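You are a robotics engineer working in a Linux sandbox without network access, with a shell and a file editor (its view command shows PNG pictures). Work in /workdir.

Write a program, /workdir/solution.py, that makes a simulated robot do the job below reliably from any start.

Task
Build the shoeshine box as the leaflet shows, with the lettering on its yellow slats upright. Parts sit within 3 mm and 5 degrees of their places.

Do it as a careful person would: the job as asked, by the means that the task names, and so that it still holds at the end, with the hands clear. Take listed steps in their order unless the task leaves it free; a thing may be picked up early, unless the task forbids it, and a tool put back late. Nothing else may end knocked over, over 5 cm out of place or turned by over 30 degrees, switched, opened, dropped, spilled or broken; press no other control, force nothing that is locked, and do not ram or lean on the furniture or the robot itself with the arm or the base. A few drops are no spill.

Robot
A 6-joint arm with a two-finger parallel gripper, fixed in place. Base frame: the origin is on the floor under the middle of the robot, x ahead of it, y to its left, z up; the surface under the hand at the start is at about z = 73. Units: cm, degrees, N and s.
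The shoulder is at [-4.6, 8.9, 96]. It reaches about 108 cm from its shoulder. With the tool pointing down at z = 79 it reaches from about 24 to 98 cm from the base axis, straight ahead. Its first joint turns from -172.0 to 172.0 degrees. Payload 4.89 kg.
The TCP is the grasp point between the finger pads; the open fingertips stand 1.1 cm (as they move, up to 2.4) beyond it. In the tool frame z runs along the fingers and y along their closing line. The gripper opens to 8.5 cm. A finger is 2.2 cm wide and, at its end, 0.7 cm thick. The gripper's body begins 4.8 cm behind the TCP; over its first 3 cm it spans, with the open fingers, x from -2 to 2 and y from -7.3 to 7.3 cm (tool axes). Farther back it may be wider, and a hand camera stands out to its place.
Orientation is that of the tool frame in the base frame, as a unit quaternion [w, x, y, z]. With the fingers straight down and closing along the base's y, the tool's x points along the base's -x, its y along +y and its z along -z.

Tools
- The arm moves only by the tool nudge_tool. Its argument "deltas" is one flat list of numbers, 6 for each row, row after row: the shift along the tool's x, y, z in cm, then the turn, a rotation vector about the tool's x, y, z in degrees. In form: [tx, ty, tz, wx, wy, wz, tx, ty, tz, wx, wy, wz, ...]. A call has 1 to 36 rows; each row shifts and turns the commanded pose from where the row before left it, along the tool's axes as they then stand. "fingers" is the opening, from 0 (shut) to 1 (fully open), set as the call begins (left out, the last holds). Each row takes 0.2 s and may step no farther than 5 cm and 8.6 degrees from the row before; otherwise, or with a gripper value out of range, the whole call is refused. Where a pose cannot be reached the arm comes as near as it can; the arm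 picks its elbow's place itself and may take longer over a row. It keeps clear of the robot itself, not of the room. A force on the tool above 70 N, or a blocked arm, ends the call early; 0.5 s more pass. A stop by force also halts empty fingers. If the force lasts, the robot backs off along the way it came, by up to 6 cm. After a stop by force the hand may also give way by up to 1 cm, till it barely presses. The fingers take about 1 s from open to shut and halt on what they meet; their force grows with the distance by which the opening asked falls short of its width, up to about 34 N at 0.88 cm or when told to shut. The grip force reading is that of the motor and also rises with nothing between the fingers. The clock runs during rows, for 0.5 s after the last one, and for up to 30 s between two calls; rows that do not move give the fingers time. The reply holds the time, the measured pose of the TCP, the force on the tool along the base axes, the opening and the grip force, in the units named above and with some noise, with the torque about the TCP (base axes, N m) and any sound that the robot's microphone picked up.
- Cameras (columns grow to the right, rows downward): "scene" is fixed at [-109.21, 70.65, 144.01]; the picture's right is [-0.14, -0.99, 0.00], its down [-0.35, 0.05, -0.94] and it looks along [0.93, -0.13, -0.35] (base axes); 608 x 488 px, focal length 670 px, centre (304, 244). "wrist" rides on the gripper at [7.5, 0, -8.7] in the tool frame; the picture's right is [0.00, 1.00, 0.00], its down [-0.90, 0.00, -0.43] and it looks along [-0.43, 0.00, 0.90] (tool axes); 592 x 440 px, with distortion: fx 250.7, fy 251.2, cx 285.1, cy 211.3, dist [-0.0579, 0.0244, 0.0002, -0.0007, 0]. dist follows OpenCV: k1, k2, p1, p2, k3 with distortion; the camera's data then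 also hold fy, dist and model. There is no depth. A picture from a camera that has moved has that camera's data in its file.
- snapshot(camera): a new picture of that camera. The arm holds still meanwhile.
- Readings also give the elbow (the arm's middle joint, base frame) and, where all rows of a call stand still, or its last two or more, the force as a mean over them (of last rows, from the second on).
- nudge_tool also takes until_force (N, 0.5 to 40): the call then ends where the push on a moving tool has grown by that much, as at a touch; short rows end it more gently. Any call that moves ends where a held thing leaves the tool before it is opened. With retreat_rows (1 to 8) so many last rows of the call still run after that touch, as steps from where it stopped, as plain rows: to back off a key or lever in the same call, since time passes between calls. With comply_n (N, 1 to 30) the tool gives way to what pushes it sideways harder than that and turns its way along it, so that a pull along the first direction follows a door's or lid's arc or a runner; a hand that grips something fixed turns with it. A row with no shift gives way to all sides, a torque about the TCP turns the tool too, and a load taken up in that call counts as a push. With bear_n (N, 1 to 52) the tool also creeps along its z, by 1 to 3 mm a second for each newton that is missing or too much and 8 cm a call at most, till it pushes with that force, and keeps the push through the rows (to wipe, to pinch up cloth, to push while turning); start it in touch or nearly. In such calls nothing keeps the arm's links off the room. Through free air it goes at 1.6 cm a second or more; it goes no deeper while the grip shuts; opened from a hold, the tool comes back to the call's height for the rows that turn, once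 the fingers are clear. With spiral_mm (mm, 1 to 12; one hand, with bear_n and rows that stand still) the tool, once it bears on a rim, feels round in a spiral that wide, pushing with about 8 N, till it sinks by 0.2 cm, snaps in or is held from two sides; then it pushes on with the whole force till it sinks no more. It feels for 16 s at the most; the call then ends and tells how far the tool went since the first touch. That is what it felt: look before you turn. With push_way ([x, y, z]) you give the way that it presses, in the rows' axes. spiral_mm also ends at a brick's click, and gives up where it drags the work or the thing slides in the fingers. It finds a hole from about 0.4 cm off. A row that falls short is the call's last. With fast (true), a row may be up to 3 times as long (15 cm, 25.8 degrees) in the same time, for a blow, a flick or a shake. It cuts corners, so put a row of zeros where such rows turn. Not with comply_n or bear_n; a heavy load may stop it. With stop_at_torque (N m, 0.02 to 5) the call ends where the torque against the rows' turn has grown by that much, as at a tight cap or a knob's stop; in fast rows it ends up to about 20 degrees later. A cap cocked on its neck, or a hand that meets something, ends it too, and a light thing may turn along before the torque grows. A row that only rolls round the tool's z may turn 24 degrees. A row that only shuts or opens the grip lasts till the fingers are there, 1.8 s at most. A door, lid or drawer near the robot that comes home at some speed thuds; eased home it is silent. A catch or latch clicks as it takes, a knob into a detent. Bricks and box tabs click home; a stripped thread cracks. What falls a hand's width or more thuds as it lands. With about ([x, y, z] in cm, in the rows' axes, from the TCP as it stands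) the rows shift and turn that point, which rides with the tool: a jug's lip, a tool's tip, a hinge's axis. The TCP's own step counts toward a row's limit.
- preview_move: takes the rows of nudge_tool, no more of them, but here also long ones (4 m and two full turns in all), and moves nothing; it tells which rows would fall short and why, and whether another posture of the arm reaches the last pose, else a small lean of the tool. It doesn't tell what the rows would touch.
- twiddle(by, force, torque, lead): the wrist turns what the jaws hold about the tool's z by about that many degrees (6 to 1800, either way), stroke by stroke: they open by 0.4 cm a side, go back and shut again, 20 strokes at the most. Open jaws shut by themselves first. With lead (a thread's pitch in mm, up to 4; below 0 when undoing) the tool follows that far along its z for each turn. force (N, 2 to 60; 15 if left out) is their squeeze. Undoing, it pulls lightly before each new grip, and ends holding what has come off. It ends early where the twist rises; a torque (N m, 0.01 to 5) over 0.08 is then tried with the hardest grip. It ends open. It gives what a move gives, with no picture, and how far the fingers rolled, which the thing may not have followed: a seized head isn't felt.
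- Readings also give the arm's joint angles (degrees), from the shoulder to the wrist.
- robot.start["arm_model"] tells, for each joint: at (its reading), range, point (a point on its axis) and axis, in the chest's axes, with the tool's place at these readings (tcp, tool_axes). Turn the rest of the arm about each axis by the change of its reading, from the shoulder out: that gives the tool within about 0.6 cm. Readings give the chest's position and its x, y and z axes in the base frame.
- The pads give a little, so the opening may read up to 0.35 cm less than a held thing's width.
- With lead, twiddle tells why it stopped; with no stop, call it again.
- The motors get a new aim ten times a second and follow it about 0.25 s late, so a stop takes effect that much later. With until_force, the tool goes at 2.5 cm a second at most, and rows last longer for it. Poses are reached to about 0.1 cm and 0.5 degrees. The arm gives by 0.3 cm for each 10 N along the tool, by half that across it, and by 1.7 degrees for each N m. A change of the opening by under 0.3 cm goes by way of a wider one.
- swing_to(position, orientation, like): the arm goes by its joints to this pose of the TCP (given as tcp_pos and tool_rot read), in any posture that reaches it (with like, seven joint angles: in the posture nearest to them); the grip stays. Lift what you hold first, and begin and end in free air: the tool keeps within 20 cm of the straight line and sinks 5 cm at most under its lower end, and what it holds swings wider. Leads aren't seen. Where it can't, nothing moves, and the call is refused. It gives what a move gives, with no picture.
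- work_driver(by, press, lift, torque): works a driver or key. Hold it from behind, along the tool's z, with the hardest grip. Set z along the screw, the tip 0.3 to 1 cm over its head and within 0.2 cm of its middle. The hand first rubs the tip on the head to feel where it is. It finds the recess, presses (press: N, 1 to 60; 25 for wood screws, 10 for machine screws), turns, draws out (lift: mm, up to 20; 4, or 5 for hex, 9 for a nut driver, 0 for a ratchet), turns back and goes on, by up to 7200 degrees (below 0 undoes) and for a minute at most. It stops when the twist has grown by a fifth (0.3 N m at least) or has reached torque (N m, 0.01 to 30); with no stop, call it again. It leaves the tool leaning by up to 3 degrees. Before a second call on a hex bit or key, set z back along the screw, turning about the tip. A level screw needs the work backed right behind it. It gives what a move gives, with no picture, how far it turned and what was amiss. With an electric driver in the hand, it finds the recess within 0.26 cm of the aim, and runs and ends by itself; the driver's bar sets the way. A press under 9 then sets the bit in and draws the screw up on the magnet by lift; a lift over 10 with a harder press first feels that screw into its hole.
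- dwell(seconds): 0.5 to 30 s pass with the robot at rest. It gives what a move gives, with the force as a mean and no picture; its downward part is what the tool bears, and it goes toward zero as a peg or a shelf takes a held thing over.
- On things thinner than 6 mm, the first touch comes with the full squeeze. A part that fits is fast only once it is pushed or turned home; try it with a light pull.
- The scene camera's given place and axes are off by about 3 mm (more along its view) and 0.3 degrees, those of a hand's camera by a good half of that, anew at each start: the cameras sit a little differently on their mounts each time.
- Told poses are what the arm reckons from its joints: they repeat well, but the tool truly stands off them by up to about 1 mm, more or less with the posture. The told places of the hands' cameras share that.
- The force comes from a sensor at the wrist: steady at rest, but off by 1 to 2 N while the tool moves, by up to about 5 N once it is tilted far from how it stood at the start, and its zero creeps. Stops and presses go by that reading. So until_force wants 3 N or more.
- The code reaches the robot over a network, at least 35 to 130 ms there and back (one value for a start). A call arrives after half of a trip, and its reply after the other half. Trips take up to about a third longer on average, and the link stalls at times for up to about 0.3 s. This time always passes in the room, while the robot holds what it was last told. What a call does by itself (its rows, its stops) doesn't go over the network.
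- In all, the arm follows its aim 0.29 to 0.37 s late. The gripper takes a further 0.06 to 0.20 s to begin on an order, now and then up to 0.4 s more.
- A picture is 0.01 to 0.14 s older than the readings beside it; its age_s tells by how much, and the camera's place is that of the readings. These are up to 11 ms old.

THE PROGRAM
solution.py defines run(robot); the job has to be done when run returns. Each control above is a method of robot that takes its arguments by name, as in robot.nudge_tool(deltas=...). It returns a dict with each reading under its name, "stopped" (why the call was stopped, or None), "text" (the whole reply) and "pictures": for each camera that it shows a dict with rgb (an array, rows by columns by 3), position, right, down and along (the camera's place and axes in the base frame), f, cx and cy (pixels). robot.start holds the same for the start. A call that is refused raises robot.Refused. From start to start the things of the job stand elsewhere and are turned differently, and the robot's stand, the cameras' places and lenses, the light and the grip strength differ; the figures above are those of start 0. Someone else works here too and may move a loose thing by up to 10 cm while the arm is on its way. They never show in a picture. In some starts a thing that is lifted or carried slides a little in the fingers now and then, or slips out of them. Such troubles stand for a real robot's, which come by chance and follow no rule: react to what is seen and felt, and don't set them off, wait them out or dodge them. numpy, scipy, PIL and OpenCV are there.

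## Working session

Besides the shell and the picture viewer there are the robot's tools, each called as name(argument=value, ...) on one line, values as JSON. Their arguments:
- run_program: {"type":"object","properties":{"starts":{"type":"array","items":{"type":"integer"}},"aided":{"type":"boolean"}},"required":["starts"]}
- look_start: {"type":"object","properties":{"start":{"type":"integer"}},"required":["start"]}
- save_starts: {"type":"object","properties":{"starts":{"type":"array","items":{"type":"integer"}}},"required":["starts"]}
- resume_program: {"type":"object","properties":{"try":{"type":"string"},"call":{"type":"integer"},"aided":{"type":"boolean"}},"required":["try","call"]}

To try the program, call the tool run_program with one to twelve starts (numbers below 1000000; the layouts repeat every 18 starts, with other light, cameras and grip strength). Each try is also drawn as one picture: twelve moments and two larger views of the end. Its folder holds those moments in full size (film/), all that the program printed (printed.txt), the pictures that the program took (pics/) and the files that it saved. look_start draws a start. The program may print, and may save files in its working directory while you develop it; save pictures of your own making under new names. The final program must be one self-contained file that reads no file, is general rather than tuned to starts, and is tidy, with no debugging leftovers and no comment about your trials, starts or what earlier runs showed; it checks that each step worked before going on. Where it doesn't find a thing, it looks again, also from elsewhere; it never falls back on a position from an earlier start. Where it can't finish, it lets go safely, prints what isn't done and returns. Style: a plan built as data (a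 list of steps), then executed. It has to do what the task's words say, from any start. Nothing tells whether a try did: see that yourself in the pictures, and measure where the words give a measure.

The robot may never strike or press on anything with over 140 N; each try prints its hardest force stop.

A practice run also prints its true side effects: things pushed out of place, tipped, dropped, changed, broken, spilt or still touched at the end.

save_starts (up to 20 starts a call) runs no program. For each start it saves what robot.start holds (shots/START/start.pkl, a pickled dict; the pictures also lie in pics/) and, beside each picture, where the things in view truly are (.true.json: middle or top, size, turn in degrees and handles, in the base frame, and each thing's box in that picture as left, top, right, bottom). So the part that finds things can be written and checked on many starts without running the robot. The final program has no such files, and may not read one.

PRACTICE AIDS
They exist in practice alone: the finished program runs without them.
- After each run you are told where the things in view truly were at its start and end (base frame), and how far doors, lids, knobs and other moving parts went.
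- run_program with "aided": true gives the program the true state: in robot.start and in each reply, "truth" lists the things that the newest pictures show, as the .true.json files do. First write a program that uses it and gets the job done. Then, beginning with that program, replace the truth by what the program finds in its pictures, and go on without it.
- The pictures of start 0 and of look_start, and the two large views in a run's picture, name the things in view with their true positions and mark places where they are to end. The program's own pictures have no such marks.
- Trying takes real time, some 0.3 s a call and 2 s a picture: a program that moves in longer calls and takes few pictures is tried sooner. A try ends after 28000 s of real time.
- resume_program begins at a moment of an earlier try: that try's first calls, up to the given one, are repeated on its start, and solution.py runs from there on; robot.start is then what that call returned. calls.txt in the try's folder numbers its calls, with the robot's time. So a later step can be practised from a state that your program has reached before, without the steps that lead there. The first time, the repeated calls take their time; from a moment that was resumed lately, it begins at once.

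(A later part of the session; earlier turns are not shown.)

```bash
cd /workdir && cat src/d_scene.py src/e_arm.py
```

```text
# ---------------------------------------------------------------- the scene

def lying(height, axis=X, degrees=0):
    return shift(z=TABLE + height) @ turn(axis, degrees)


# How many there are of each shape, and the ways that it usually lies.
STOCK = {
    PANEL: (2, [lying(1.6)]),
    FLOOR: (1, [lying(0.8)]),
    DIVIDER: (3, [lying(0.5)]),
    TOP: (1, [lying(1.0), lying(2.1)]),
    NOTCHED: (2, [lying(2.0), lying(0.6, X, 90), lying(1.8, X, 50)]),
    SLAT: (2, [lying(2.0), lying(0.6, X, 90), lying(1.8, X, 50)]),
    SOLE: (1, [lying(1.0), lying(1.6)]),
    HEEL: (1, [lying(1.0), lying(1.6)]),
}


def tumbled(shape, levels):
    """The many ways that a shape may lie after a fall, on things as high as the levels."""
    rolls = [turn(Y if shape.half[0] < 1.5 else X, degrees) for degrees in range(-150, 181, 30)]
    rolls += [turn(X if shape.half[0] < 1.5 else Y, degrees) for degrees in (-90, -30, -12, 12, 30, 90)]
    ways = []
    for T in rolls:
        if not any(np.allclose((T @ flip)[2], other[2], atol=0.01) for other in ways for flip in shape.flips):
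            ways.append(T)
    return [raised(T, TABLE + level - apply(T, shape.corners)[:, 2].min()) for T in ways for level in levels]


# Moves that leave a shape's outline nearly the same.
REVERSALS = {PANEL: turn(Z, 180), NOTCHED: turn(X, 180), SOLE: turn(Z, 180), HEEL: turn(Z, 180)}
ROCKING = [turn(axis, degrees) for axis in (X, Y) for degrees in both(10)]
SLIPS = {DIVIDER: [shift(y=y) for y in both(1.5)], SOLE: ROCKING, HEEL: ROCKING}


def overlap(thing, other):
    """How deep two things reach into each other, where they do."""
    if np.linalg.norm(thing.middle - other.middle) > thing.shape.radius + other.shape.radius:
        return 0.0
    return max(np.mean(b.distance(apply(a.T, a.shape.skin[:200])) < 0.15) for a, b in ((thing, other), (other, thing)))


def lettering(thing, views, others):
    """Above zero if a slat's lettering stands upright in its frame, below if it is upside down."""
    ink = cv2.GaussianBlur(np.float32([[c == "#" for c in row] for row in LETTERING]), (0, 0), 1.0, sigmaY=0.3)
    ink = (ink - ink.mean(1, keepdims=True)) - (ink - ink.mean(1, keepdims=True))[::-1, ::-1]
    x, z = np.meshgrid(np.linspace(-6, 6, ink.shape[1]), np.linspace(1.05, -1.05, ink.shape[0]))
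    total = 0.0
    for view in views:
        toward = unit(apply(inv(thing.T), view.camera[:3, 3]))[1]
        side = np.sign(toward)
        points = apply(thing.T, np.c_[-side * x.ravel(), np.full(x.size, 0.42 * side), z.ravel()])
        free = view.shows(points) & ~hidden(view, points, [other for other in others if other is not thing])
        if abs(toward) > 0.2 and free.mean() > 0.3:
            free, shade = free.reshape(x.shape), sample(view.image, view.project(points)[0].reshape(*x.shape, 2))[..., 0]
            shade = (shade - (shade * free).sum(1, keepdims=True) / (free.sum(1, keepdims=True) + 1e-6)) * free
            total -= (unit(shade.ravel()) @ unit(ink.ravel())) * abs(toward)
    return total


def settle(thing, views, others, reaches=(5, 3.5, 2.5, 1.5)):
    """Fits a rough pose and those that look like it, and keeps the best; gives how well the views bear it out."""
    shape, quality = thing.shape, -1.0
    for twist in [np.eye(4)] + ([REVERSALS[shape]] if shape in REVERSALS else []) + SLIPS.get(shape, []):
        trial = Thing(shape, thing.T @ twist)
        fit([trial], views, others, reaches)
        value = agreement(trial, views, others)[0]
        if value + 0.025 * (trial.T - thing.T)[2, 2] > quality:
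            quality, thing.T = value, trial.T
        if quality < 0.15:
            break
    if shape is SLAT and lettering(thing, views, others) < -0.15 * thing.T[2, 2]:
        thing.T = thing.T @ turn(X, 180)
    return quality


def check_way_round(thing, views, others):
    """Reverses a pose if the views clearly show the thing the other way round."""
    if thing.shape is SLAT and lettering(thing, views, others) < -0.2:
        thing.T = thing.T @ turn(X, 180)
    elif thing.shape in REVERSALS:
        twin = Thing(thing.shape, thing.T @ REVERSALS[thing.shape])
        others = [other for other in others if other is not thing]
        fit([twin], views, others, (6, 4, 2.5, 1.5), {twin: (twin.T, certainty(0.15, 1.2))})
        if agreement(twin, views, others)[0] > agreement(thing, views, others)[0] + 0.08:
            thing.T = twin.T


def best_fit(thing, views, others, starts, weight, favour=0.03):
    """Fits from several poses and keeps the best, the first one in case of doubt; gives its agreement."""
    others, results = [other for other in others if other is not thing], []
    for T in starts:
        trial = Thing(thing.shape, T)
        fit([trial], views, others, (7, 4.5, 2.5, 1.5), {trial: (T, weight)})
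        values, counts = np.transpose([agreement(trial, [view], others) for view in views])
        counts = np.minimum(counts, 30)
        results.append((values @ counts / max(counts.sum(), 20), trial.T))
    quality, thing.T = max(results, key=lambda entry: entry[0] + favour * (entry is results[0]))
    return quality


def best_views(views, point, most):
    """The views that show a point from nearest by."""
    point = np.array([point])
    views = [view for view in views if view.shows(point + [[3, 0, 0], [-3, 0, 0], [0, 3, 0], [0, -3, 0]]).any()]
    return sorted(views, key=lambda view: np.linalg.norm(view.camera[:3, 3] - point))[:most]


def find(shape, count, attitudes, cloud, views, others, least=0.3):
    """Up to count things of a shape that the views show, besides the others."""
    rough = sorted((entry for attitude in attitudes for entry in search(cloud, shape, attitude, count + 3)),
                   key=lambda entry: -entry[0])
    trials = []
    for score, T in rough[:3 * count + 4 + len(attitudes) // 3]:
        thing = Thing(shape, T)
        trials += [(score, Thing(shape, T)), (polish(cloud, thing), thing)]
    found = []
    for _, thing in sorted(trials, key=lambda entry: -entry[0]):
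        sure = [other for quality, other in found if quality > 0.7]
        if len(sure) >= count or any(overlap(thing, other) > 0.3 for other in sure + others):
            continue
        around = others + sure
        quality = settle(thing, best_views(views, thing.middle, 7), around)
        if thing.corners[:, 2].min() > TABLE - 1.0:
            found.append((quality, thing))
    result = []
    for quality, thing in sorted(found, key=lambda entry: -entry[0]):
        if quality > least and len(result) < count and all(overlap(thing, other) < 0.3 for other in others + result):
            result.append(thing)
    return result


def find_leaflet(cloud, parts):
    """The leaflet, which faces the parts and stands clear of them."""
    middles = np.array([part.middle for part in parts])
    for _, T in search(cloud, LEAFLET, lying(0.0), 12):
        leaflet = Thing(LEAFLET, T)
        if leaflet.distance(middles).min() > 0 and apply(inv(T), middles)[:, 1].mean() < -5:
            return leaflet


def find_racks(views, things):
    """Spots at which something low and brown stands on the table, besides the things."""
    return Cloud(views, without=things).spots(BROWN, TABLE + 1.0, 0.42)


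def white_balance(device, views):
    """Sets a camera's colour cast so that the table is grey."""
    grid = block(range(-10, 90, 2), range(-10, 100, 2), [TABLE])
    grid = grid[np.abs(np.hypot(grid[:, 0], grid[:, 1]) - 65) < 20]
    colours = np.vstack([view.at(cv2.blur(view.image, (5, 5)), view.project(grid[view.shows(grid)])[0])
                         for view in views])
    colours = colours[(colours.mean(1) > 25) & (colours.mean(1) < 200)]
    colours, grey = colours / colours.mean(1, keepdims=True), np.ones(3)
    for radius in (0.2, 0.12, 0.07, 0.05, 0.05):
        near = colours[np.linalg.norm(colours - grey, axis=1) < radius]
        grey = np.median(near, 0) if len(near) > 20 else grey
    device.balance = 1 / grey
    for view in views:
        view.paint()


# ---------------------------------------------------------------- the arm

class Arm:
    """Moves the tool by rows and keeps the newest readings."""

    def __init__(self, robot):
        self.robot = robot
        model = robot.start["arm_model"]
        self.used = [i for i, axis in enumerate(model["axis"]) if np.any(axis)]
        chest = pose(robot.start["chest position"], np.transpose(robot.start["chest axes"]))
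        self.axes = unit(np.array(model["axis"])[self.used] @ chest[:3, :3].T)
        self.pivots = apply(chest, np.array(model["point"])[self.used])
        self.zero = np.radians(model["at"])[self.used]
        self.limits = np.radians(model["range"])[self.used]
        tool = Rotation.from_matrix(np.transpose(model["tool_axes"])).as_matrix()
        self.home = chest @ pose(model["tcp"], tool)
        self.base = self.pivots[0, :2]
        wrist = self.pivots[4] + self.axes[4] * ((self.pivots[5] - self.pivots[4]) @ self.axes[4])
        self.wrist, self.side = apply(inv(self.home), wrist), (wrist - self.pivots[0]) @ self.axes[1]
        self.balls = self.link_balls(wrist)
        self.read(robot.start)
        self.aim, self.stop = self.tool.copy(), ""

    def read(self, reply):
        w, x, y, z = reply["tool_rot"]
        self.reply = reply
        self.tool = pose(reply["tcp_pos"], Rotation.from_quat([x, y, z, w]).as_matrix())
        self.joints = np.radians(reply["joint angles"])[self.used]
        self.width = reply["gripper_width"]
        self.force = np.array(reply.get("mean force", reply["force"]), float)
        self.torque = np.array(reply["ft_torque"], float)

    def link_balls(self, third):
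        """Balls that fill the arm's links, as (link, middle, radius)."""
        _, shoulder, elbow, first, second, flange = self.pivots
        side = self.axes[1] * ((shoulder - elbow) @ self.axes[1])
        rods = [(1, shoulder, elbow + side, 6.0), (2, elbow, first, 4.6), (2, first - 3 * unit(second - first), second, 4.4),
                (4, second - 3 * unit(third - second), third, 4.4), (4, third - 3 * unit(flange - third), flange, 4.2)]
        return [(link, np.linspace(a, b, int(np.linalg.norm(b - a) / 4) + 2), radius) for link, a, b, radius in rods]

    def chain(self, joints):
        """The pose that each link has moved by, from the shoulder out."""
        links, T = [], np.eye(4)
        for axis, pivot, angle in zip(self.axes, self.pivots, joints - self.zero):
            R = matrix(axis * angle)
            T = T @ pose(pivot - R @ pivot, R)
            links.append(T)
        return links

    def solve(self, T):
        """The joint angles that put the tool at a pose in the arm's usual posture, or None."""
        swing, roll = self.swing(T) - self.swing(self.home), self.polar(T)[6] - self.polar(self.home)[6]
        joints = self.zero + np.radians([swing, 0, 0, 0, 0, swing - roll])
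        for _ in range(14):
            links = np.array(self.chain(joints))
            reached = links[-1] @ self.home
            miss = np.r_[T[:3, 3] - reached[:3, 3], 30 * cv2.Rodrigues(T[:3, :3] @ reached[:3, :3].T)[0].ravel()]
            if np.abs(miss).max() < 0.05:
                joints[5] = np.radians(wrap(np.degrees(joints[5])))
                low, high = np.degrees([joints - self.limits[:, 0], self.limits[:, 1] - joints])
                return joints if (low > [3, 3, 10, 3, 190, 3]).all() and (high > [3, 3, 7, 3, 12, 3]).all() else None
            axes = np.einsum("nij,nj->ni", links[:, :3, :3], self.axes)
            pivots = np.einsum("nij,nj->ni", links[:, :3, :3], self.pivots) + links[:, :3, 3]
            rates = np.c_[np.cross(axes, reached[:3, 3] - pivots), 30 * axes].T
            step = np.linalg.solve(rates.T @ rates + 0.5 * np.eye(6), rates.T @ miss)
            joints = joints + step / max(1.0, np.abs(step).max() / 0.5)
        return None

    def body(self, joints):
        """The middles and radii of the balls that fill the arm."""
        links = self.chain(joints)
        return (np.vstack([apply(links[link], middles) for link, middles, _ in self.balls]),
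                np.concatenate([np.full(len(middles), radius) for _, middles, radius in self.balls]))

    def swing(self, T):
        """The first joint's angle for a tool pose."""
        offset = apply(T, self.wrist)[:2] - self.base
        return heading(offset) - np.degrees(np.arcsin(min(1.0, self.side / np.linalg.norm(offset))))

    def polar(self, T):
        """Bearing, radius, height, lean and roll of a tool pose; the roll stays off the wrist's stop."""
        offset = T[:2, 3] - self.base
        lean, yaw = lean_and_yaw(T @ DOWN)
        swing = self.swing(T)
        return np.r_[heading(offset), np.linalg.norm(offset), T[2, 3], lean, wrap(yaw - swing) + swing]

    def from_polar(self, state):
        bearing, radius, height = np.radians(state[0]), state[1], state[2]
        xy = self.base + radius * np.array([np.cos(bearing), np.sin(bearing)])
        return hand_pose([*xy, height], state[6], state[3:6])

    def arc(self, A, B):
        """Poses from A to B that go round the robot's base."""
        a, b = self.polar(A), self.polar(B)
        length = np.hypot(np.radians(b[0] - a[0]) * max(a[1], b[1]), np.linalg.norm((b - a)[1:3]))
        angle = np.hypot(b[6] - a[6], np.degrees(np.linalg.norm((b - a)[3:6])))
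        n = int(max(length / 3.5, angle / 7.0)) + 1
        return [self.from_polar(a + (b - a) * k / n) for k in range(1, n + 1)]

    @staticmethod
    def line(A, B, step=3.0):
        distance, angle = gap(A, B)
        n = int(max(distance / step, angle / (2.0 * step))) + 1
        way, spin = B[:3, 3] - A[:3, 3], rotvec(inv(A) @ B)
        return [pose(A[:3, 3] + way * k / n, A[:3, :3] @ matrix(spin * k / n)) for k in range(1, n + 1)]

    def follow(self, path, **options):
        """Runs through the poses; tells whether the last one was reached without a stop."""
        self.stop = ""
        for first in range(0, len(path), 36):
            poses = [self.aim] + path[first:first + 36]
            steps = [inv(here) @ there for here, there in zip(poses, poses[1:])]
            rows = [float(value) for step in steps for value in (*step[:3, 3], *np.degrees(rotvec(step)))]
            try:
                self.read(self.robot.nudge_tool(deltas=rows, **options))
            except self.robot.Refused as refusal:
                raise Trouble(f"a move was refused: {refusal}") from refusal
            self.aim, self.stop = poses[-1], self.reply["stopped"] or ""
            distance, angle = gap(self.tool, self.aim)
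            if "row's line" in self.stop:
                poses = [T for here, there in zip(poses, poses[1:]) for T in self.line(here, there, 0.04)]
                self.aim = min(poses, key=lambda T: np.dot(gap(T, self.tool), (1.0, 0.02)))
                return False
            if self.stop or distance > 3.0 or angle > 8.0:
                self.aim = self.tool.copy()
                return False
        return True

    def rest(self, rows=3, **options):
        return self.follow([self.aim] * rows, **options)

    def trim(self):
        """In free air, takes out what a stop has left between the pose asked for and the pose reached."""
        for _ in range(2):
            goal, (distance, angle) = self.aim, gap(self.tool, self.aim)
            if distance < 0.17 and angle < 0.55:
                break
            self.aim = pose(self.tool[:3, 3], (self.tool if angle >= 0.55 else goal)[:3, :3])
            self.follow(self.line(self.aim, goal) + [goal])
```

```bash
cd /workdir && cat src/f_room.py
```

```text
# ---------------------------------------------------------------- grips

@dataclass
class Pinch:
    """A way to take a shape: the closing line, the way in, where the fingertips go, the width there,
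    how far the pads then reach over the part, and the variations that are allowed."""
    closing: np.ndarray
    way: np.ndarray
    tips: tuple
    width: float
    bite: float
    offsets: tuple = (0,)
    pitches: tuple = (0, 12, -12, 24, -24)
    depths: tuple = (0,)
    rolls: tuple = (0,)
    gaps: tuple = (1.0, 0.6, 0.35)


@dataclass(eq=False)
class Grip:
    """The hand's pose in a part's frame, and the part's pose in the tool frame once the fingers are shut."""
    hand: np.ndarray
    hold: np.ndarray
    width: float
    opening: float
    bite: float
    cost: float


def either(*values):
    return tuple(sign * value for value in values for sign in (1, -1)[:1 + bool(value)])


def tread_pinches(width, height, widest, between_pegs, offsets):
    tilting = dict(pitches=either(0, 12, 24, 36, 48), depths=(0, 0.25, 0.45), rolls=either(0, 8, 18, 30))
    return ([Pinch(Y, -Z, (widest, 0, 0.2), width, height - 0.2, offsets, **tilting),
             Pinch(Y, Z, (widest, 0, height + 0.1), width, height + 0.1, offsets, **tilting)]
            + [Pinch(Y, s * X, (widest + 0.4 * s, 0, height / 2), width, 3.0, pitches=either(0, 15, 30, 45))
               for s in both(1)]
            + [Pinch(Z, s * Y, (between_pegs, 0, height / 2 + 0.15), height + 0.3, 2.4, depths=(0, 0.7, 1.3),
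                     rolls=either(0, 15, 30)) for s in both(1)])


SLAT_PINCHES = ([Pinch(Y, s * Z, (0, 0, 0.5 * s), 0.8, 2.25, (2, -2, 3.2, 1, 4.5, -4.5, 6.5, -6.5, 8.8, -8.8),
                       depths=(0, 0.55, 1.0, 1.5), rolls=either(0, 15)) for s in both(1)]
                + [Pinch(Z, s * Y, (0, 0.25 * s, 0), 3.5, 0.65, either(1.5, 4, 6.5, 8.3, 9.3, 10.1), either(0, 12),
                         (0, 0.15), either(0, 8, 18, 30), (0.6, 0.35)) for s in both(1)])
PINCHES = {
    PANEL: [Pinch(X, -Z, (0, 0, 11.3), 1.2, 3.5, pitches=either(0, 12, 24, 36), depths=(0, 0.8))],
    SLAT: SLAT_PINCHES,
    NOTCHED: SLAT_PINCHES,
    DIVIDER: [Pinch(X, -Z, (0, 0, 5.8), 0.6, 2.4, either(0, 1.5, 2.5, 3.3), either(0, 12, 24, 36), (0, 0.7))],
    TOP: [Pinch(Y, -Z, (0, 0, -1.1), 5.6, 1.8, either(0, 2.2, 4.5, 7, 9.5), depths=(0, 0.6, 1.0),
                rolls=either(0, 8, 18, 30))]
    + [Pinch(Z, s * Y, (0, -0.3 * s, 0), 1.4, 2.5, either(0, 4.5, 9), depths=(0, 1.0), rolls=either(0, 15, 30))
       for s in both(1)],
    SOLE: tread_pinches(5.7, 1.0, -0.35, -0.65, (0,)),
    HEEL: tread_pinches(5.0, 1.6, 0.0, 0.9, either(0, 1))
    + [Pinch(X, s * Z, (0, 0, 0.9 + 0.7 * s), 7.4, 1.4, pitches=either(0, 12, 24, 36, 48), gaps=(0.55,))
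       for s in both(1)],
}


@functools.cache
def all_grips(shape):
    """The grips that a shape's pinches allow. An offset is counted away from the hand camera."""
    grips = []
    for pinch in PINCHES[shape]:
        for side, (i, offset), pitch, (j, depth), roll, (k, room) in itertools.product(
                both(1), enumerate(pinch.offsets), pinch.pitches, enumerate(pinch.depths), pinch.rolls,
                enumerate(pinch.gaps)):
            axes = np.transpose([np.cross(side * pinch.closing, pinch.way), side * pinch.closing, pinch.way])
            tips = pose(pinch.tips, axes) @ shift(x=offset, z=-depth - 1.1 * abs(np.sin(np.radians(pitch))))
            back, skew = turn(Y, pitch) @ shift(z=-fingertip(pinch.width)), abs(np.sin(np.radians(roll)))
            wide = pinch.width > 2.5
            stays_askew = wide and abs(roll) > 10
            hand = tips @ turn(X, roll) @ shift(z=stays_askew * pinch.width / 2 * skew) @ back
            cost = 0.3 * i + abs(pitch) / 10 + 0.8 * j + k + (2 * stays_askew + abs(roll) / 8 if wide else abs(roll) / 2)
            grips.append(Grip(hand, inv(hand if stays_askew else tips @ back), pinch.width,
                              min(8.5, pinch.width + 2 * room + 2 * pinch.bite * skew), pinch.bite - depth, cost))
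    return grips


@functools.cache
def tip_corners(width, opening):
    """The corners of the fingertips, shut on a width and at an opening, in the tool frame."""
    return np.vstack([block(both(1.1), either(w / 2, w / 2 + 0.65), [fingertip(w)]) for w in (width, opening)])


def fingertips(tools, grips):
    """Those corners for many grips, each with the tool at a pose of its own."""
    corners = np.array([tip_corners(grip.width, grip.opening) for grip in grips])
    return corners @ tools[:, :3, :3].transpose(0, 2, 1) + tools[:, None, :3, 3]


# ---------------------------------------------------------------- the room

def separation(a, b, limit):
    """The least distance between two things, up to a limit; below zero where they meet."""
    if np.linalg.norm(a.middle - b.middle) > a.shape.radius + b.shape.radius + limit:
        return limit
    between = inv(b.T) @ a.T
    least = b.shape.nearest(apply(between, a.shape.probes), limit)
    if least < limit:
        least = min(least, a.shape.nearest(apply(inv(between), b.shape.probes), limit))
    return least


def cells(points):
    """Columns and rows of points in a map of the table."""
    return np.clip(np.rint((points[..., :2] - LOW) / CELL), 0, (HIGH - LOW) / CELL).astype(np.int32)


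def covered(outlines, border=0.0):
    """A map of the table that marks the convex outlines."""
    grid = np.zeros(cells(HIGH)[::-1] + 1, np.uint8)
    for points in outlines:
        cv2.fillConvexPoly(grid, cv2.convexHull(cells(points)), 1)
    return ndimage.distance_transform_edt(1 - grid) * CELL <= border if grid.any() else grid > 0


def look_up(grid, points):
    index = cells(points)
    return grid[index[..., 1], index[..., 0]]


class Room:
    """What is known of the table, and where the arm, the hand and its load can go on it."""

    def __init__(self, arm):
        self.arm, self.leaflet, self.built = arm, Thing(LEAFLET), {}
        self.parts = [Thing(shape) for shape, (count, _) in STOCK.items() for _ in range(count)]
        self.table = self.racks = covered([])
        self.bumps, self.failed = [], []

    @property
    def things(self):
        return [thing for thing in self.parts + [self.leaflet] if not thing.lost]

    @property
    def floor(self):
        return next(part for part in self.parts if part.shape is FLOOR)

    @property
    def box(self):
        return [self.floor, *self.built.values()]

    @property
    def loose(self):
        box = self.box
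        return [part for part in self.parts if part not in box and not part.lost]

    def imagined(self):
        """A copy in which things can be moved in thought."""
        room = copy.copy(self)
        room.parts = [copy.copy(part) for part in self.parts]
        room.built = {step: room.twin(self, part) for step, part in self.built.items()}
        return room

    def twin(self, other, part):
        """This room's counterpart of a part of another."""
        return self.parts[other.parts.index(part)]

    def install(self, step, part):
        part.T, part.lost, self.built[step] = self.floor.T @ step.seat, False, part

    def map_table(self, rack_spots):
        """The table reaches at least as far as the things on it, and racks stand under most parts."""
        self.table = covered([np.vstack([thing.corners for thing in self.things])], 2.0)
        racked = [part.corners for part in self.loose if part.shape not in (SLAT, NOTCHED) and tilt(part.T) < 18
                  and part.T[2, 3] > TABLE + 0.9 * (part.shape is TOP)]
        self.racks = covered([spot[None] for spot in rack_spots] + racked, 0.5)

    def clearance(self, without):
        """A map of how far it is to the next thing, rack or edge of the table."""
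        taken = covered([thing.corners for thing in self.things if thing not in without])
        return ndimage.distance_transform_edt(self.table & ~self.racks & ~taken) * CELL

    def hand_fits(self, tool, width, margin, without=()):
        hand = Thing(hand_shape(width), tool)
        return (hand.corners[:, 2].min() > TABLE + 0.07
                and all(separation(hand, thing, margin) >= margin for thing in self.things if thing not in without))

    def load_fits(self, shape, T, margin, without=()):
        load = Thing(shape, T)
        return all(separation(load, thing, margin) >= margin for thing in self.things if thing not in without)

    def posture(self, tool, without=()):
        """Joint angles for a tool pose at which the arm's links are clear of everything, or None."""
        joints = self.arm.solve(tool)
        if joints is not None:
            middles, radii = self.arm.body(joints)
            if (middles[:, 2] - radii).min() > TABLE + 3 and all(
                    (thing.distance(middles) > radii + 1.0).all() for thing in self.things if thing not in without):
                return joints

    def passable(self, path, width, margin, held=None, hold=None, without=(), height=-1.0):
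        """Whether the hand, with a held thing at a pose in the tool frame, can run along a path."""
        last, without = None, [held, *without]
        for tool in path:
            lowest = apply(tool @ hold, held.shape.corners)[:, 2].min() if held else tool[2, 3] - 2
            if lowest < TABLE + height or not self.hand_fits(tool, width, margin, without):
                return False
            if held and not self.load_fits(held.shape, tool @ hold, 1.4 * margin, without):
                return False
            joints = self.posture(tool, without)
            if joints is None or (last is not None and np.abs(joints - last).max() > 1.0):
                return False
            last = joints
        return True

    def over(self, T, level):
        """The pose at a level above this one, drawn in toward the robot as far as its reach demands."""
        state = self.arm.polar(T)
        state[2] = max(level, state[2])
        for _ in range(20):
            if self.arm.solve(self.arm.from_polar(state)) is not None:
                break
            state[1] += 1.5 * np.sign(55 - state[1])
        return self.arm.from_polar(state)

    def route(self, A, B, widths, held=None, hold=None):
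        """A clear path up from A and round the robot's base, and its last part down to B; each has its opening."""
        arm, (first, last) = self.arm, widths
        distance, angle = gap(A, B)
        if distance < 12 and angle < 30 and all(
                self.passable([A] + arm.line(A, B, 1.5), width, 0.8, held, hold, height=2.5) for width in widths):
            return [], arm.line(A, B)
        movers = [Thing(hand_shape(first), A)] + ([Thing(held.shape, A @ hold)] if held else [])
        beside = [thing for thing in self.things if any(separation(mover, thing, 0.3) < 0.3 for mover in movers)]
        top = max(A[2, 3], B[2, 3])
        for inward, level in itertools.product((None, 55), top + np.arange(0, max(9, 121 - top), 3.0)):
            a, b = self.over(A, level), self.over(B, level)
            stops = [a, b]
            if inward:
                stops[1:1] = [arm.from_polar(np.r_[p[0], inward, p[2:]]) for p in map(arm.polar, stops)]
            across = [a] + [T for here, there in zip(stops, stops[1:]) for T in arm.arc(here, there)]
            up, down = arm.line(A, a), [b] + arm.line(b, B)
            if (self.passable(across, first, 2.2, held, hold, height=5.0)
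                    and self.passable(up, first, 0.1, held, hold, beside) and self.passable(down, last, 0.1, held, hold)):
                return up + across, down
        raise Trouble("there is no clear way")
```

```bash
cd /workdir && cat src/g_plan.py src/h_hand.py
```

```text
# ---------------------------------------------------------------- the plan

@dataclass(eq=False)
class Step:
    """One part of the box: where it sits on the floor board, the parts that guide it there,
    and the poses by which it comes to that seat."""
    name: str
    shape: Shape
    seat: np.ndarray
    guides: tuple
    way: list


def dropped(depth):
    return [shift(z=depth + 0.4)]


def threaded(depth):
    """A slat dips one end past a panel's edge and leans on that panel, so that the other end has room."""
    dip = turn(Y, 4)
    return [shift(-0.4, 0, depth + 1.4) @ dip, shift(-0.4, 0, depth) @ dip, shift(0.25, 0, depth) @ dip,
            shift(0.25, 0, depth - 0.75), shift(0, 0, depth - 0.9)]


DECK = shift(z=0.8)
PLAN = [
    Step("first end panel", PANEL, DECK @ shift(x=-SLOT_X), (FLOOR,), dropped(1.3)),
    Step("second end panel", PANEL, DECK @ shift(x=SLOT_X) @ turn(Z, 180), (FLOOR,), dropped(1.3)),
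    Step("first yellow slat", SLAT, DECK @ shift(0, -GROOVE_Y, 1.75), (FLOOR, PANEL), threaded(9.5)),
    Step("second yellow slat", SLAT, DECK @ shift(0, GROOVE_Y, 1.75), (FLOOR, PANEL), threaded(9.5)),
    Step("first notched slat", NOTCHED, DECK @ shift(0, -GROOVE_Y, 5.25), (FLOOR, PANEL), threaded(6.0)),
    Step("second notched slat", NOTCHED, DECK @ shift(0, GROOVE_Y, 5.25), (FLOOR, PANEL), threaded(6.0)),
    Step("first divider", DIVIDER, DECK @ shift(x=-NOTCH_X), (NOTCHED,), dropped(7.0)),
    Step("second divider", DIVIDER, DECK @ shift(x=NOTCH_X), (NOTCHED,), dropped(7.0)),
    Step("third divider", DIVIDER, DECK, (NOTCHED,), dropped(7.0)),
    Step("top board", TOP, DECK @ shift(z=14.2), (PANEL,), dropped(1.3)),
    Step("heel tread", HEEL, DECK @ shift(-6.7, 0, 14.9), (TOP,), dropped(1.1)),
    Step("sole tread", SOLE, DECK @ shift(6.6, 0, 14.9), (TOP,), dropped(1.1)),
]

# A flat slat is leaned on an edge of the floor board and pushed upright against it. An edge's y points outward.
LEDGES = [turn(Z, side) @ shift(along, out, 0.8) for along in either(0, 3, 6)
          for side, out in ((0, 8.2), (180, 8.2), (90, 13.5), (270, 13.5))]
LEANING = shift(z=0.08) @ turn(X, 65) @ shift(0, 0.4, -1.15)
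LEANED = turn(X, 54) @ shift(0, 0.4, -1.15)
STOOD_UP = shift(0, 0.45, 0.15)
PUSH_OPENING = 7.0
PUSH = [hand_pose((0, out, height - 1.6 + fingertip(PUSH_OPENING)), -90)
        for out, height in ((5.0, 6.0), (5.0, 0.45), (2.0, 0.14))]

HOVER = 2.6
OFFSETS = [(0, 0), (0, 0), (0.17, 0), (-0.17, 0), (0, 0.17), (0, -0.17)]  # where a seat is felt for
PLAIN, FAIR, ANY = 7.0, 11.0, 100.0  # how awkward a grip may be


@dataclass
class Job:
    """Taking a thing by a grip and bringing it to a goal: its seat in a step, a ledge or a free spot."""
    thing: Thing
    grip: Grip
    goal: np.ndarray = None
    step: Step = None
    ledge: np.ndarray = None


def in_seat(room, step, part):
    seat = room.floor.T @ step.seat
    return (part.shape is step.shape and np.linalg.norm(part.middle - apply(seat, part.shape.middle)) < 0.3
            and any(gap(part.T @ flip, seat)[1] < 4.5 for flip in part.shape.flips))


def rate_grips(room, thing):
    """How awkward each grip is for a thing where it lies; endless where the table forbids it."""
    grips = all_grips(thing.shape)
    tools = thing.T @ np.array([grip.hand for grip in grips])
    tips, slants = fingertips(tools, grips), np.degrees(np.arccos(np.clip(-tools[:, 2, 2], -1, 1)))
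    costs = np.array([grip.cost + 1.5 * room.failed.count(grip) for grip in grips]) + slants / 20
    costs += 4 * np.sqrt((look_up(room.racks, tips) & (tips[..., 2] < TABLE + 0.8)).mean(1))
    for bump in room.bumps:
        costs += 4 * ((np.linalg.norm(tips[..., :2] - bump[:2], axis=2) < 1.5) & (tips[..., 2] < bump[2] + 0.2)).any(1)
    return np.where((slants < 52) & (tips[..., 2].min(1) > TABLE + 0.1), costs, np.inf)


def can_lift(room, thing):
    return all(room.load_fits(thing.shape, raised(thing.T, height), -0.3, [thing]) for height in (0.7, 1.4, 2.2, 3, 5))


def can_take(room, thing, grip):
    tool = thing.T @ grip.hand
    return (all(room.hand_fits(tool @ shift(z=-back), grip.opening, 0.15) for back in (0, 1.5, 3, 5, 8))
            and all(room.hand_fits(raised(tool, up), grip.width, 0.1, [thing]) for up in (0, 3, 6))
            and all(room.posture(T) is not None for T in (tool, tool @ shift(z=-5), raised(tool, 3.5))))


def can_leave(room, thing, tool, width, margin=0.2):
    """Whether the hand can bring a thing down to a tool pose, open there and draw back."""
    return (slant(tool) < 52
            and all(room.hand_fits(T, width + 0.8, margin, [thing])
                    for T in (tool, tool @ shift(z=-3), tool @ shift(z=-6), raised(tool, 3)))
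            and all(room.posture(T, [thing]) is not None for T in (tool, tool @ shift(z=-6), raised(tool, 4))))


def can_seat(room, step, thing, hold, width, short=0.1):
    """Whether the hand can bring a thing to its seat, or to so far short of it."""
    seat = room.floor.T @ step.seat
    return (can_leave(room, thing, raised(seat, short) @ inv(hold), width)
            and room.passable([raised(seat @ step.way[0], up) @ inv(hold) for up in (0, HOVER)], width, 0.05,
                              thing, hold, room.box))


def usable_grips(room, thing, limit, costs=None):
    """The grips by which the hand can take a thing, the plainest first."""
    if can_lift(room, thing):
        costs = rate_grips(room, thing) if costs is None else costs
        for i in np.argsort(costs, kind="stable")[:np.count_nonzero(costs < limit)]:
            if can_take(room, thing, all_grips(thing.shape)[i]):
                yield all_grips(thing.shape)[i]


def in_the_way(room, step):
    """The loose things that lie in a step's seat or over it."""
    passage = [Thing(step.shape, raised(room.floor.T @ step.seat, up))
               for up in np.arange(0, step.way[0][2, 3] + HOVER, 0.7)]
    return [thing for thing in room.loose if any(separation(place, thing, -0.1) < -0.1 for place in passage)]


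def insertion(room, step, limit):
    """A job that takes a part straight to its seat. Those nearest to the box go first, before it hems them in."""
    blocking = in_the_way(room, step)
    for thing in sorted(room.loose, key=lambda part: room.floor.distance(part.corners).min()):
        if thing.shape is step.shape and all(other is thing for other in blocking):
            upright = np.array([grip.hold[2, 2] < -0.6 for grip in all_grips(thing.shape)])
            for grip in usable_grips(room, thing, limit, np.where(upright, rate_grips(room, thing), np.inf)):
                if any(can_seat(room, step, thing, grip.hold @ flip, grip.width) for flip in step.shape.flips):
                    return Job(thing, grip, step=step)


def standing_up(room, slat, limit):
    """A job that leans a flat slat on an edge of the floor board."""
    flat = np.array([grip.width > 2.5 for grip in all_grips(slat.shape)])
    grips = list(itertools.islice(usable_grips(room, slat, limit, np.where(flat, rate_grips(room, slat), np.inf)), 40))
    needed = np.vstack([block(np.linspace(-10.4, 10.4, 22), (1.2, 2.2, 3.2), [0]),
                        block(either(3.8), (4.0, 5.0, 6.1), [0])])
    free = room.clearance([slat, *room.box])
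    ledges = [room.floor.T @ ledge for ledge in LEDGES]
    for ledge in sorted(ledges, key=lambda T: (look_up(free, apply(T, needed)) < 0.7).sum()) if grips else []:
        later = room.imagined()
        later.twin(room, slat).T = ledge @ STOOD_UP
        if (look_up(room.racks, apply(ledge, needed)).mean() < 0.04
                and room.load_fits(slat.shape, ledge @ LEANING, 0.3, [slat, *room.box])
                and room.passable([ledge @ T for T in PUSH], PUSH_OPENING, 0.3, without=[slat])
                and next(usable_grips(later, later.twin(room, slat), limit), None)):
            for grip, flip in itertools.product(grips, slat.shape.flips):
                goal = ledge @ LEANING @ flip
                if can_leave(room, slat, goal @ inv(grip.hold), grip.width - 0.1, 0.1):
                    return Job(slat, grip, goal, ledge=ledge)


def topple(shape, up):
    """The way up, in its own frame, in which a shape comes to rest."""
    centre = np.average([solid.mean(0) for solid in shape.solids], 0, [hull.volume for hull in shape.hulls])
    nudges = 0.02 * unit(block(either(0, 1), either(0, 1), either(0, 1)))
    while True:
        trials = unit(up + nudges)
        heights = ((centre - shape.corners) @ trials.T).max(0)
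        if heights.min() > heights[0] - 1e-4:
            return up
        up = trials[heights.argmin()]


@functools.cache
def ways_up(shape):
    """The ways up in which a shape may be set down, and for each the one that it ends in."""
    starts = [turn(axis, degrees)[:3, 2] for axis in (X, Y) for degrees in range(0, 360, 10)]
    ends = [topple(shape, up) for up in starts]
    return np.array(starts + ends), np.array(ends + ends)


def on_table(shape, up):
    """The pose of a shape that touches the table with a way up, with its middle over the origin."""
    T = pose(rotation=Rotation.align_vectors([Z], [up])[0].as_matrix())
    return pose([*-apply(T, shape.middle)[:2], TABLE - apply(T, shape.corners)[:, 2].min()]) @ T


def free_spots(room, thing, attitude):
    """Places and turns on the table that leave room around a shape's footprint, the best first."""
    free = room.clearance([thing])
    centres = block(np.arange(LOW[0], HIGH[0], 1.5), np.arange(LOW[1], HIGH[1], 1.5), [0])
    centres = centres[(look_up(free, centres) > 1.5) & (np.abs(np.hypot(*(centres[:, :2] - room.arm.base).T) - 61) < 24)]
    outline, spots = apply(attitude, thing.shape.probes[::3]), []
    for yaw in range(0, 360, 15):
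        least = look_up(free, centres[:, None] + apply(turn(Z, yaw), outline)).min(1)
        twist = gap(turn(Z, yaw) @ attitude, thing.T)[1]
        scores = np.minimum(least, 4.5) - 0.02 * np.linalg.norm(centres - thing.middle * (1, 1, 0), axis=1) - twist / 200
        spots += [(scores[i], pose(centres[i]) @ turn(Z, yaw)) for i in np.argsort(-scores)[:60:4] if least[i] > 1.0]
    return [T for _, T in sorted(spots, key=lambda spot: -spot[0])]


def rate_set_downs(thing, grips):
    """For each grip and each way up: how poor a way that is to set the thing down, and how far it would drop."""
    starts, ends = ways_up(thing.shape)
    tools = np.array([inv(grip.hold) for grip in grips])
    slants = np.degrees(np.arccos(np.clip(-tools[:, :3, 2] @ starts.T, -1, 1)))
    drops = np.maximum(0, (thing.shape.corners @ starts.T).min(0) + 0.1 - (fingertips(tools, grips) @ starts.T).min(1))
    tilts = np.degrees(np.arccos(np.clip(np.abs(ends[:, 2]) if thing.shape is TOP else ends[:, 2], -1, 1)))
    costs = tilts / 4 + 3 * np.linalg.norm(starts - ends, axis=1) + slants / 20 + 5 * drops
    return np.where(slants < 50, costs, np.inf), drops, tilts


def parking(room, thing, grip):
    """A pose on the free table at which a grip can leave a thing, as near to upright as may be."""
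    shape, (starts, ends) = thing.shape, ways_up(thing.shape)
    (costs,), (drops,), tilts = rate_set_downs(thing, [grip])
    best = costs.argmin()
    start = raised(on_table(shape, starts[best]), drops[best])
    end = pose(rotation=Rotation.align_vectors([Z], [start[:3, :3] @ ends[best]])[0].as_matrix()) @ start
    end = shape.upmost(raised(end, TABLE - apply(end, shape.corners)[:, 2].min()))
    finished = room.imagined()
    finished.parts += [Thing(step.shape, room.floor.T @ step.seat) for step in PLAN if step not in room.built]
    later = finished.twin(room, thing)
    for spot in free_spots(room, thing, start)[:120]:
        later.T = spot @ end
        if (can_leave(room, thing, spot @ start @ inv(grip.hold), grip.width, 0.6)
                and next(usable_grips(finished, later, 3.0 + 2 * (tilts[best] > 10)), None)):
            return spot @ start


def setting_down(room, thing, limit):
    """A job that puts a thing on the free table. After two such moves, only one that rights it is of use."""
    costs, (ends, drops, tilts) = rate_grips(room, thing), rate_set_downs(thing, all_grips(thing.shape))
    idle = (thing.moves > 1) & (tilts > np.degrees(np.arccos(np.clip(thing.T[2, 2], -1, 1))) - 20)
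    costs = np.where(costs < limit, costs + np.where(idle | (drops > 1.2), np.inf, ends).min(1), np.inf)
    for grip in itertools.islice(usable_grips(room, thing, np.inf, costs), 4):
        if (goal := parking(room, thing, grip)) is not None:
            return Job(thing, grip, goal)


def improvement(room, thing, limit):
    """A job that leaves a thing easier to take."""
    flat = thing.shape in (SLAT, NOTCHED) and tilt(thing.T) > 40
    return flat and standing_up(room, thing, limit) or setting_down(room, thing, limit)


def remedy(room, future, step, limit):
    """A job that can be done now for a step that could not be done plainly as the room will be by then."""
    def without(where, part):
        emptier = where.imagined()
        emptier.twin(room, part).lost = True
        return emptier

    left = [room.twin(future, part) for part in future.loose]
    wanted = [room.twin(future, part) for part in in_the_way(future, step)] or [
        part for part in left if part.shape is step.shape]
    neighbours = [part for part in left if any(separation(part, other, 5.0) < 5.0
                                               for other in wanted + [room.floor] if other is not part)]
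    for part in neighbours:
        if insertion(without(future, part), step, PLAIN) and (job := improvement(room, part, limit)):
            return job
    for part in wanted:
        if job := improvement(room, part, limit):
            return job
    for part, neighbour in itertools.product(wanted, room.loose):
        if part is not neighbour and separation(part, neighbour, 5.0) < 5.0:
            emptier = without(room, neighbour)
            if improvement(emptier, emptier.twin(room, part), limit) and (job := improvement(room, neighbour, limit)):
                return job


def next_job(room, step):
    """What to do next for a step. Parts that later steps could not get at are seen to first."""
    future = room.imagined()
    for later in PLAN[PLAN.index(step):]:
        spare = [part for part in future.loose if part.shape is later.shape]
        if later not in room.built and spare:
            job = insertion(future, later, PLAIN)
            if job is None and (chore := remedy(room, future, later, FAIR)):
                return chore
            future.install(later, job.thing if job else spare[0])
    job = insertion(room, step, PLAIN) or insertion(room, step, ANY) or remedy(room, room, step, ANY)
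    if job is None:
        raise Trouble("no part can be taken to its seat")
    return job


# ---------------------------------------------------------------- the hand

class Hand:
    """Moves the gripper through the room, and keeps track of what it holds and how."""

    def __init__(self, arm, room):
        self.arm, self.room = arm, room
        self.held = self.grip = None

    def move(self, path, **options):
        """Runs along a path; tells whether its end was reached."""
        arm, held = self.arm, self.held
        arrived = arm.follow(path, **options)
        if held:
            if "left the tool" in arm.stop:
                arm.rest()
            held.T = arm.tool @ self.grip.hold
            if arm.width < 0.25:
                self.held, held.lost = None, True
                raise Trouble(f"the {held.shape.name} slipped out of the fingers")
            if abs(arm.width - self.grip.width) > 0.8:
                self.grip.width, self.grip.bite = arm.width, 0.0
                raise Trouble(f"the {held.shape.name} turned in the fingers")
        return arrived

    def go(self, T, step=3.0):
        return self.move(self.arm.line(self.arm.aim, T, step) + [T])

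    def creep(self, T, step=0.5, force=6.0):
        """Moves in a line till the hand gets there or touches something."""
        return self.move(self.arm.line(self.arm.aim, T, step), until_force=force)

    def open(self, width):
        if abs(min(width, 8.5) - self.arm.width) > 0.2:
            self.move([self.arm.aim], fingers=min(1.0, width / 8.5))

    def travel(self, T, opening=8.5):
        """Goes to a pose by a clear way, and feels its way down to it."""
        arm = self.arm
        load = (self.held, self.grip.hold) if self.held else ()
        across, down = self.room.route(arm.aim, T, (arm.width, arm.width if load else opening), *load)
        if not self.move(across):
            raise Trouble("the arm was stopped on its way")
        if not load:
            self.open(opening)
        if not self.move(down + [T], until_force=9.0):
            raise Trouble("the hand met something on its way")
        arm.trim()

    def align(self, T, point):
        """Brings a point that rides with the tool to where it is at the pose T, as seen from above."""
        arm = self.arm
        arrived = self.move(arm.line(arm.aim, T, 0.5) + [T], until_force=6.0)
        for _ in range(3):
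            miss = apply(T, point) - apply(arm.tool, point)
            if arrived and np.linalg.norm(miss[:2]) > 0.05:
                self.move([pose(0.8 * miss) @ arm.aim] * 2)
        return arrived

    def press(self, goal):
        """Lowers the tool to a pose and pushes there; gives how far above it the tool stays."""
        arm = self.arm
        self.move([arm.aim] * 3)
        idle, push, free_below = arm.force[2], 0.0, np.inf
        for _ in range(14):
            above = arm.aim[2, 3] - goal[2, 3]
            if 0.4 < above < free_below and push < 3:
                self.creep(raised(arm.aim, -above - 0.2), 0.2, 9.0)
                self.move([arm.aim] * 3)
                free_below = arm.aim[2, 3] - goal[2, 3] - 0.7
            else:
                deeper = raised(arm.aim, -0.25)
                self.move(arm.line(arm.aim, deeper, 0.1) + [deeper] * 3)
            push = arm.force[2] - idle
            if push > 10 or arm.tool[2, 3] < goal[2, 3] - 1.0:
                break
        return arm.tool[2, 3] - goal[2, 3]

    def close_on(self, thing, grip):
        """Shuts the fingers on a thing that lies between them."""
        arm = self.arm
        arm.follow([arm.aim], fingers=0.0)
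        arm.rest()
        if not -0.85 < arm.width - grip.width < 0.5 or arm.width < 0.25:
            self.open(grip.opening)
            thing.lost = True
            raise Trouble(f"the fingers missed the {thing.shape.name}")
        miss = inv(arm.tool) @ thing.T @ grip.hand
        self.held = thing
        self.grip = replace(grip, hold=shift(x=miss[0, 3], z=miss[2, 3]) @ grip.hold, width=arm.width,
                            bite=grip.bite - miss[2, 3])

    def release(self, spread=0.9):
        """Opens the fingers and draws them back."""
        self.held = None
        self.open(self.arm.width + spread)
        self.back_off()

    def back_off(self):
        arm = self.arm
        for T in (arm.aim @ shift(z=-6), arm.aim @ shift(z=-4), raised(arm.aim, 3)):
            if arm.solve(T) is not None:
                self.go(T, 1.5)
                break
```

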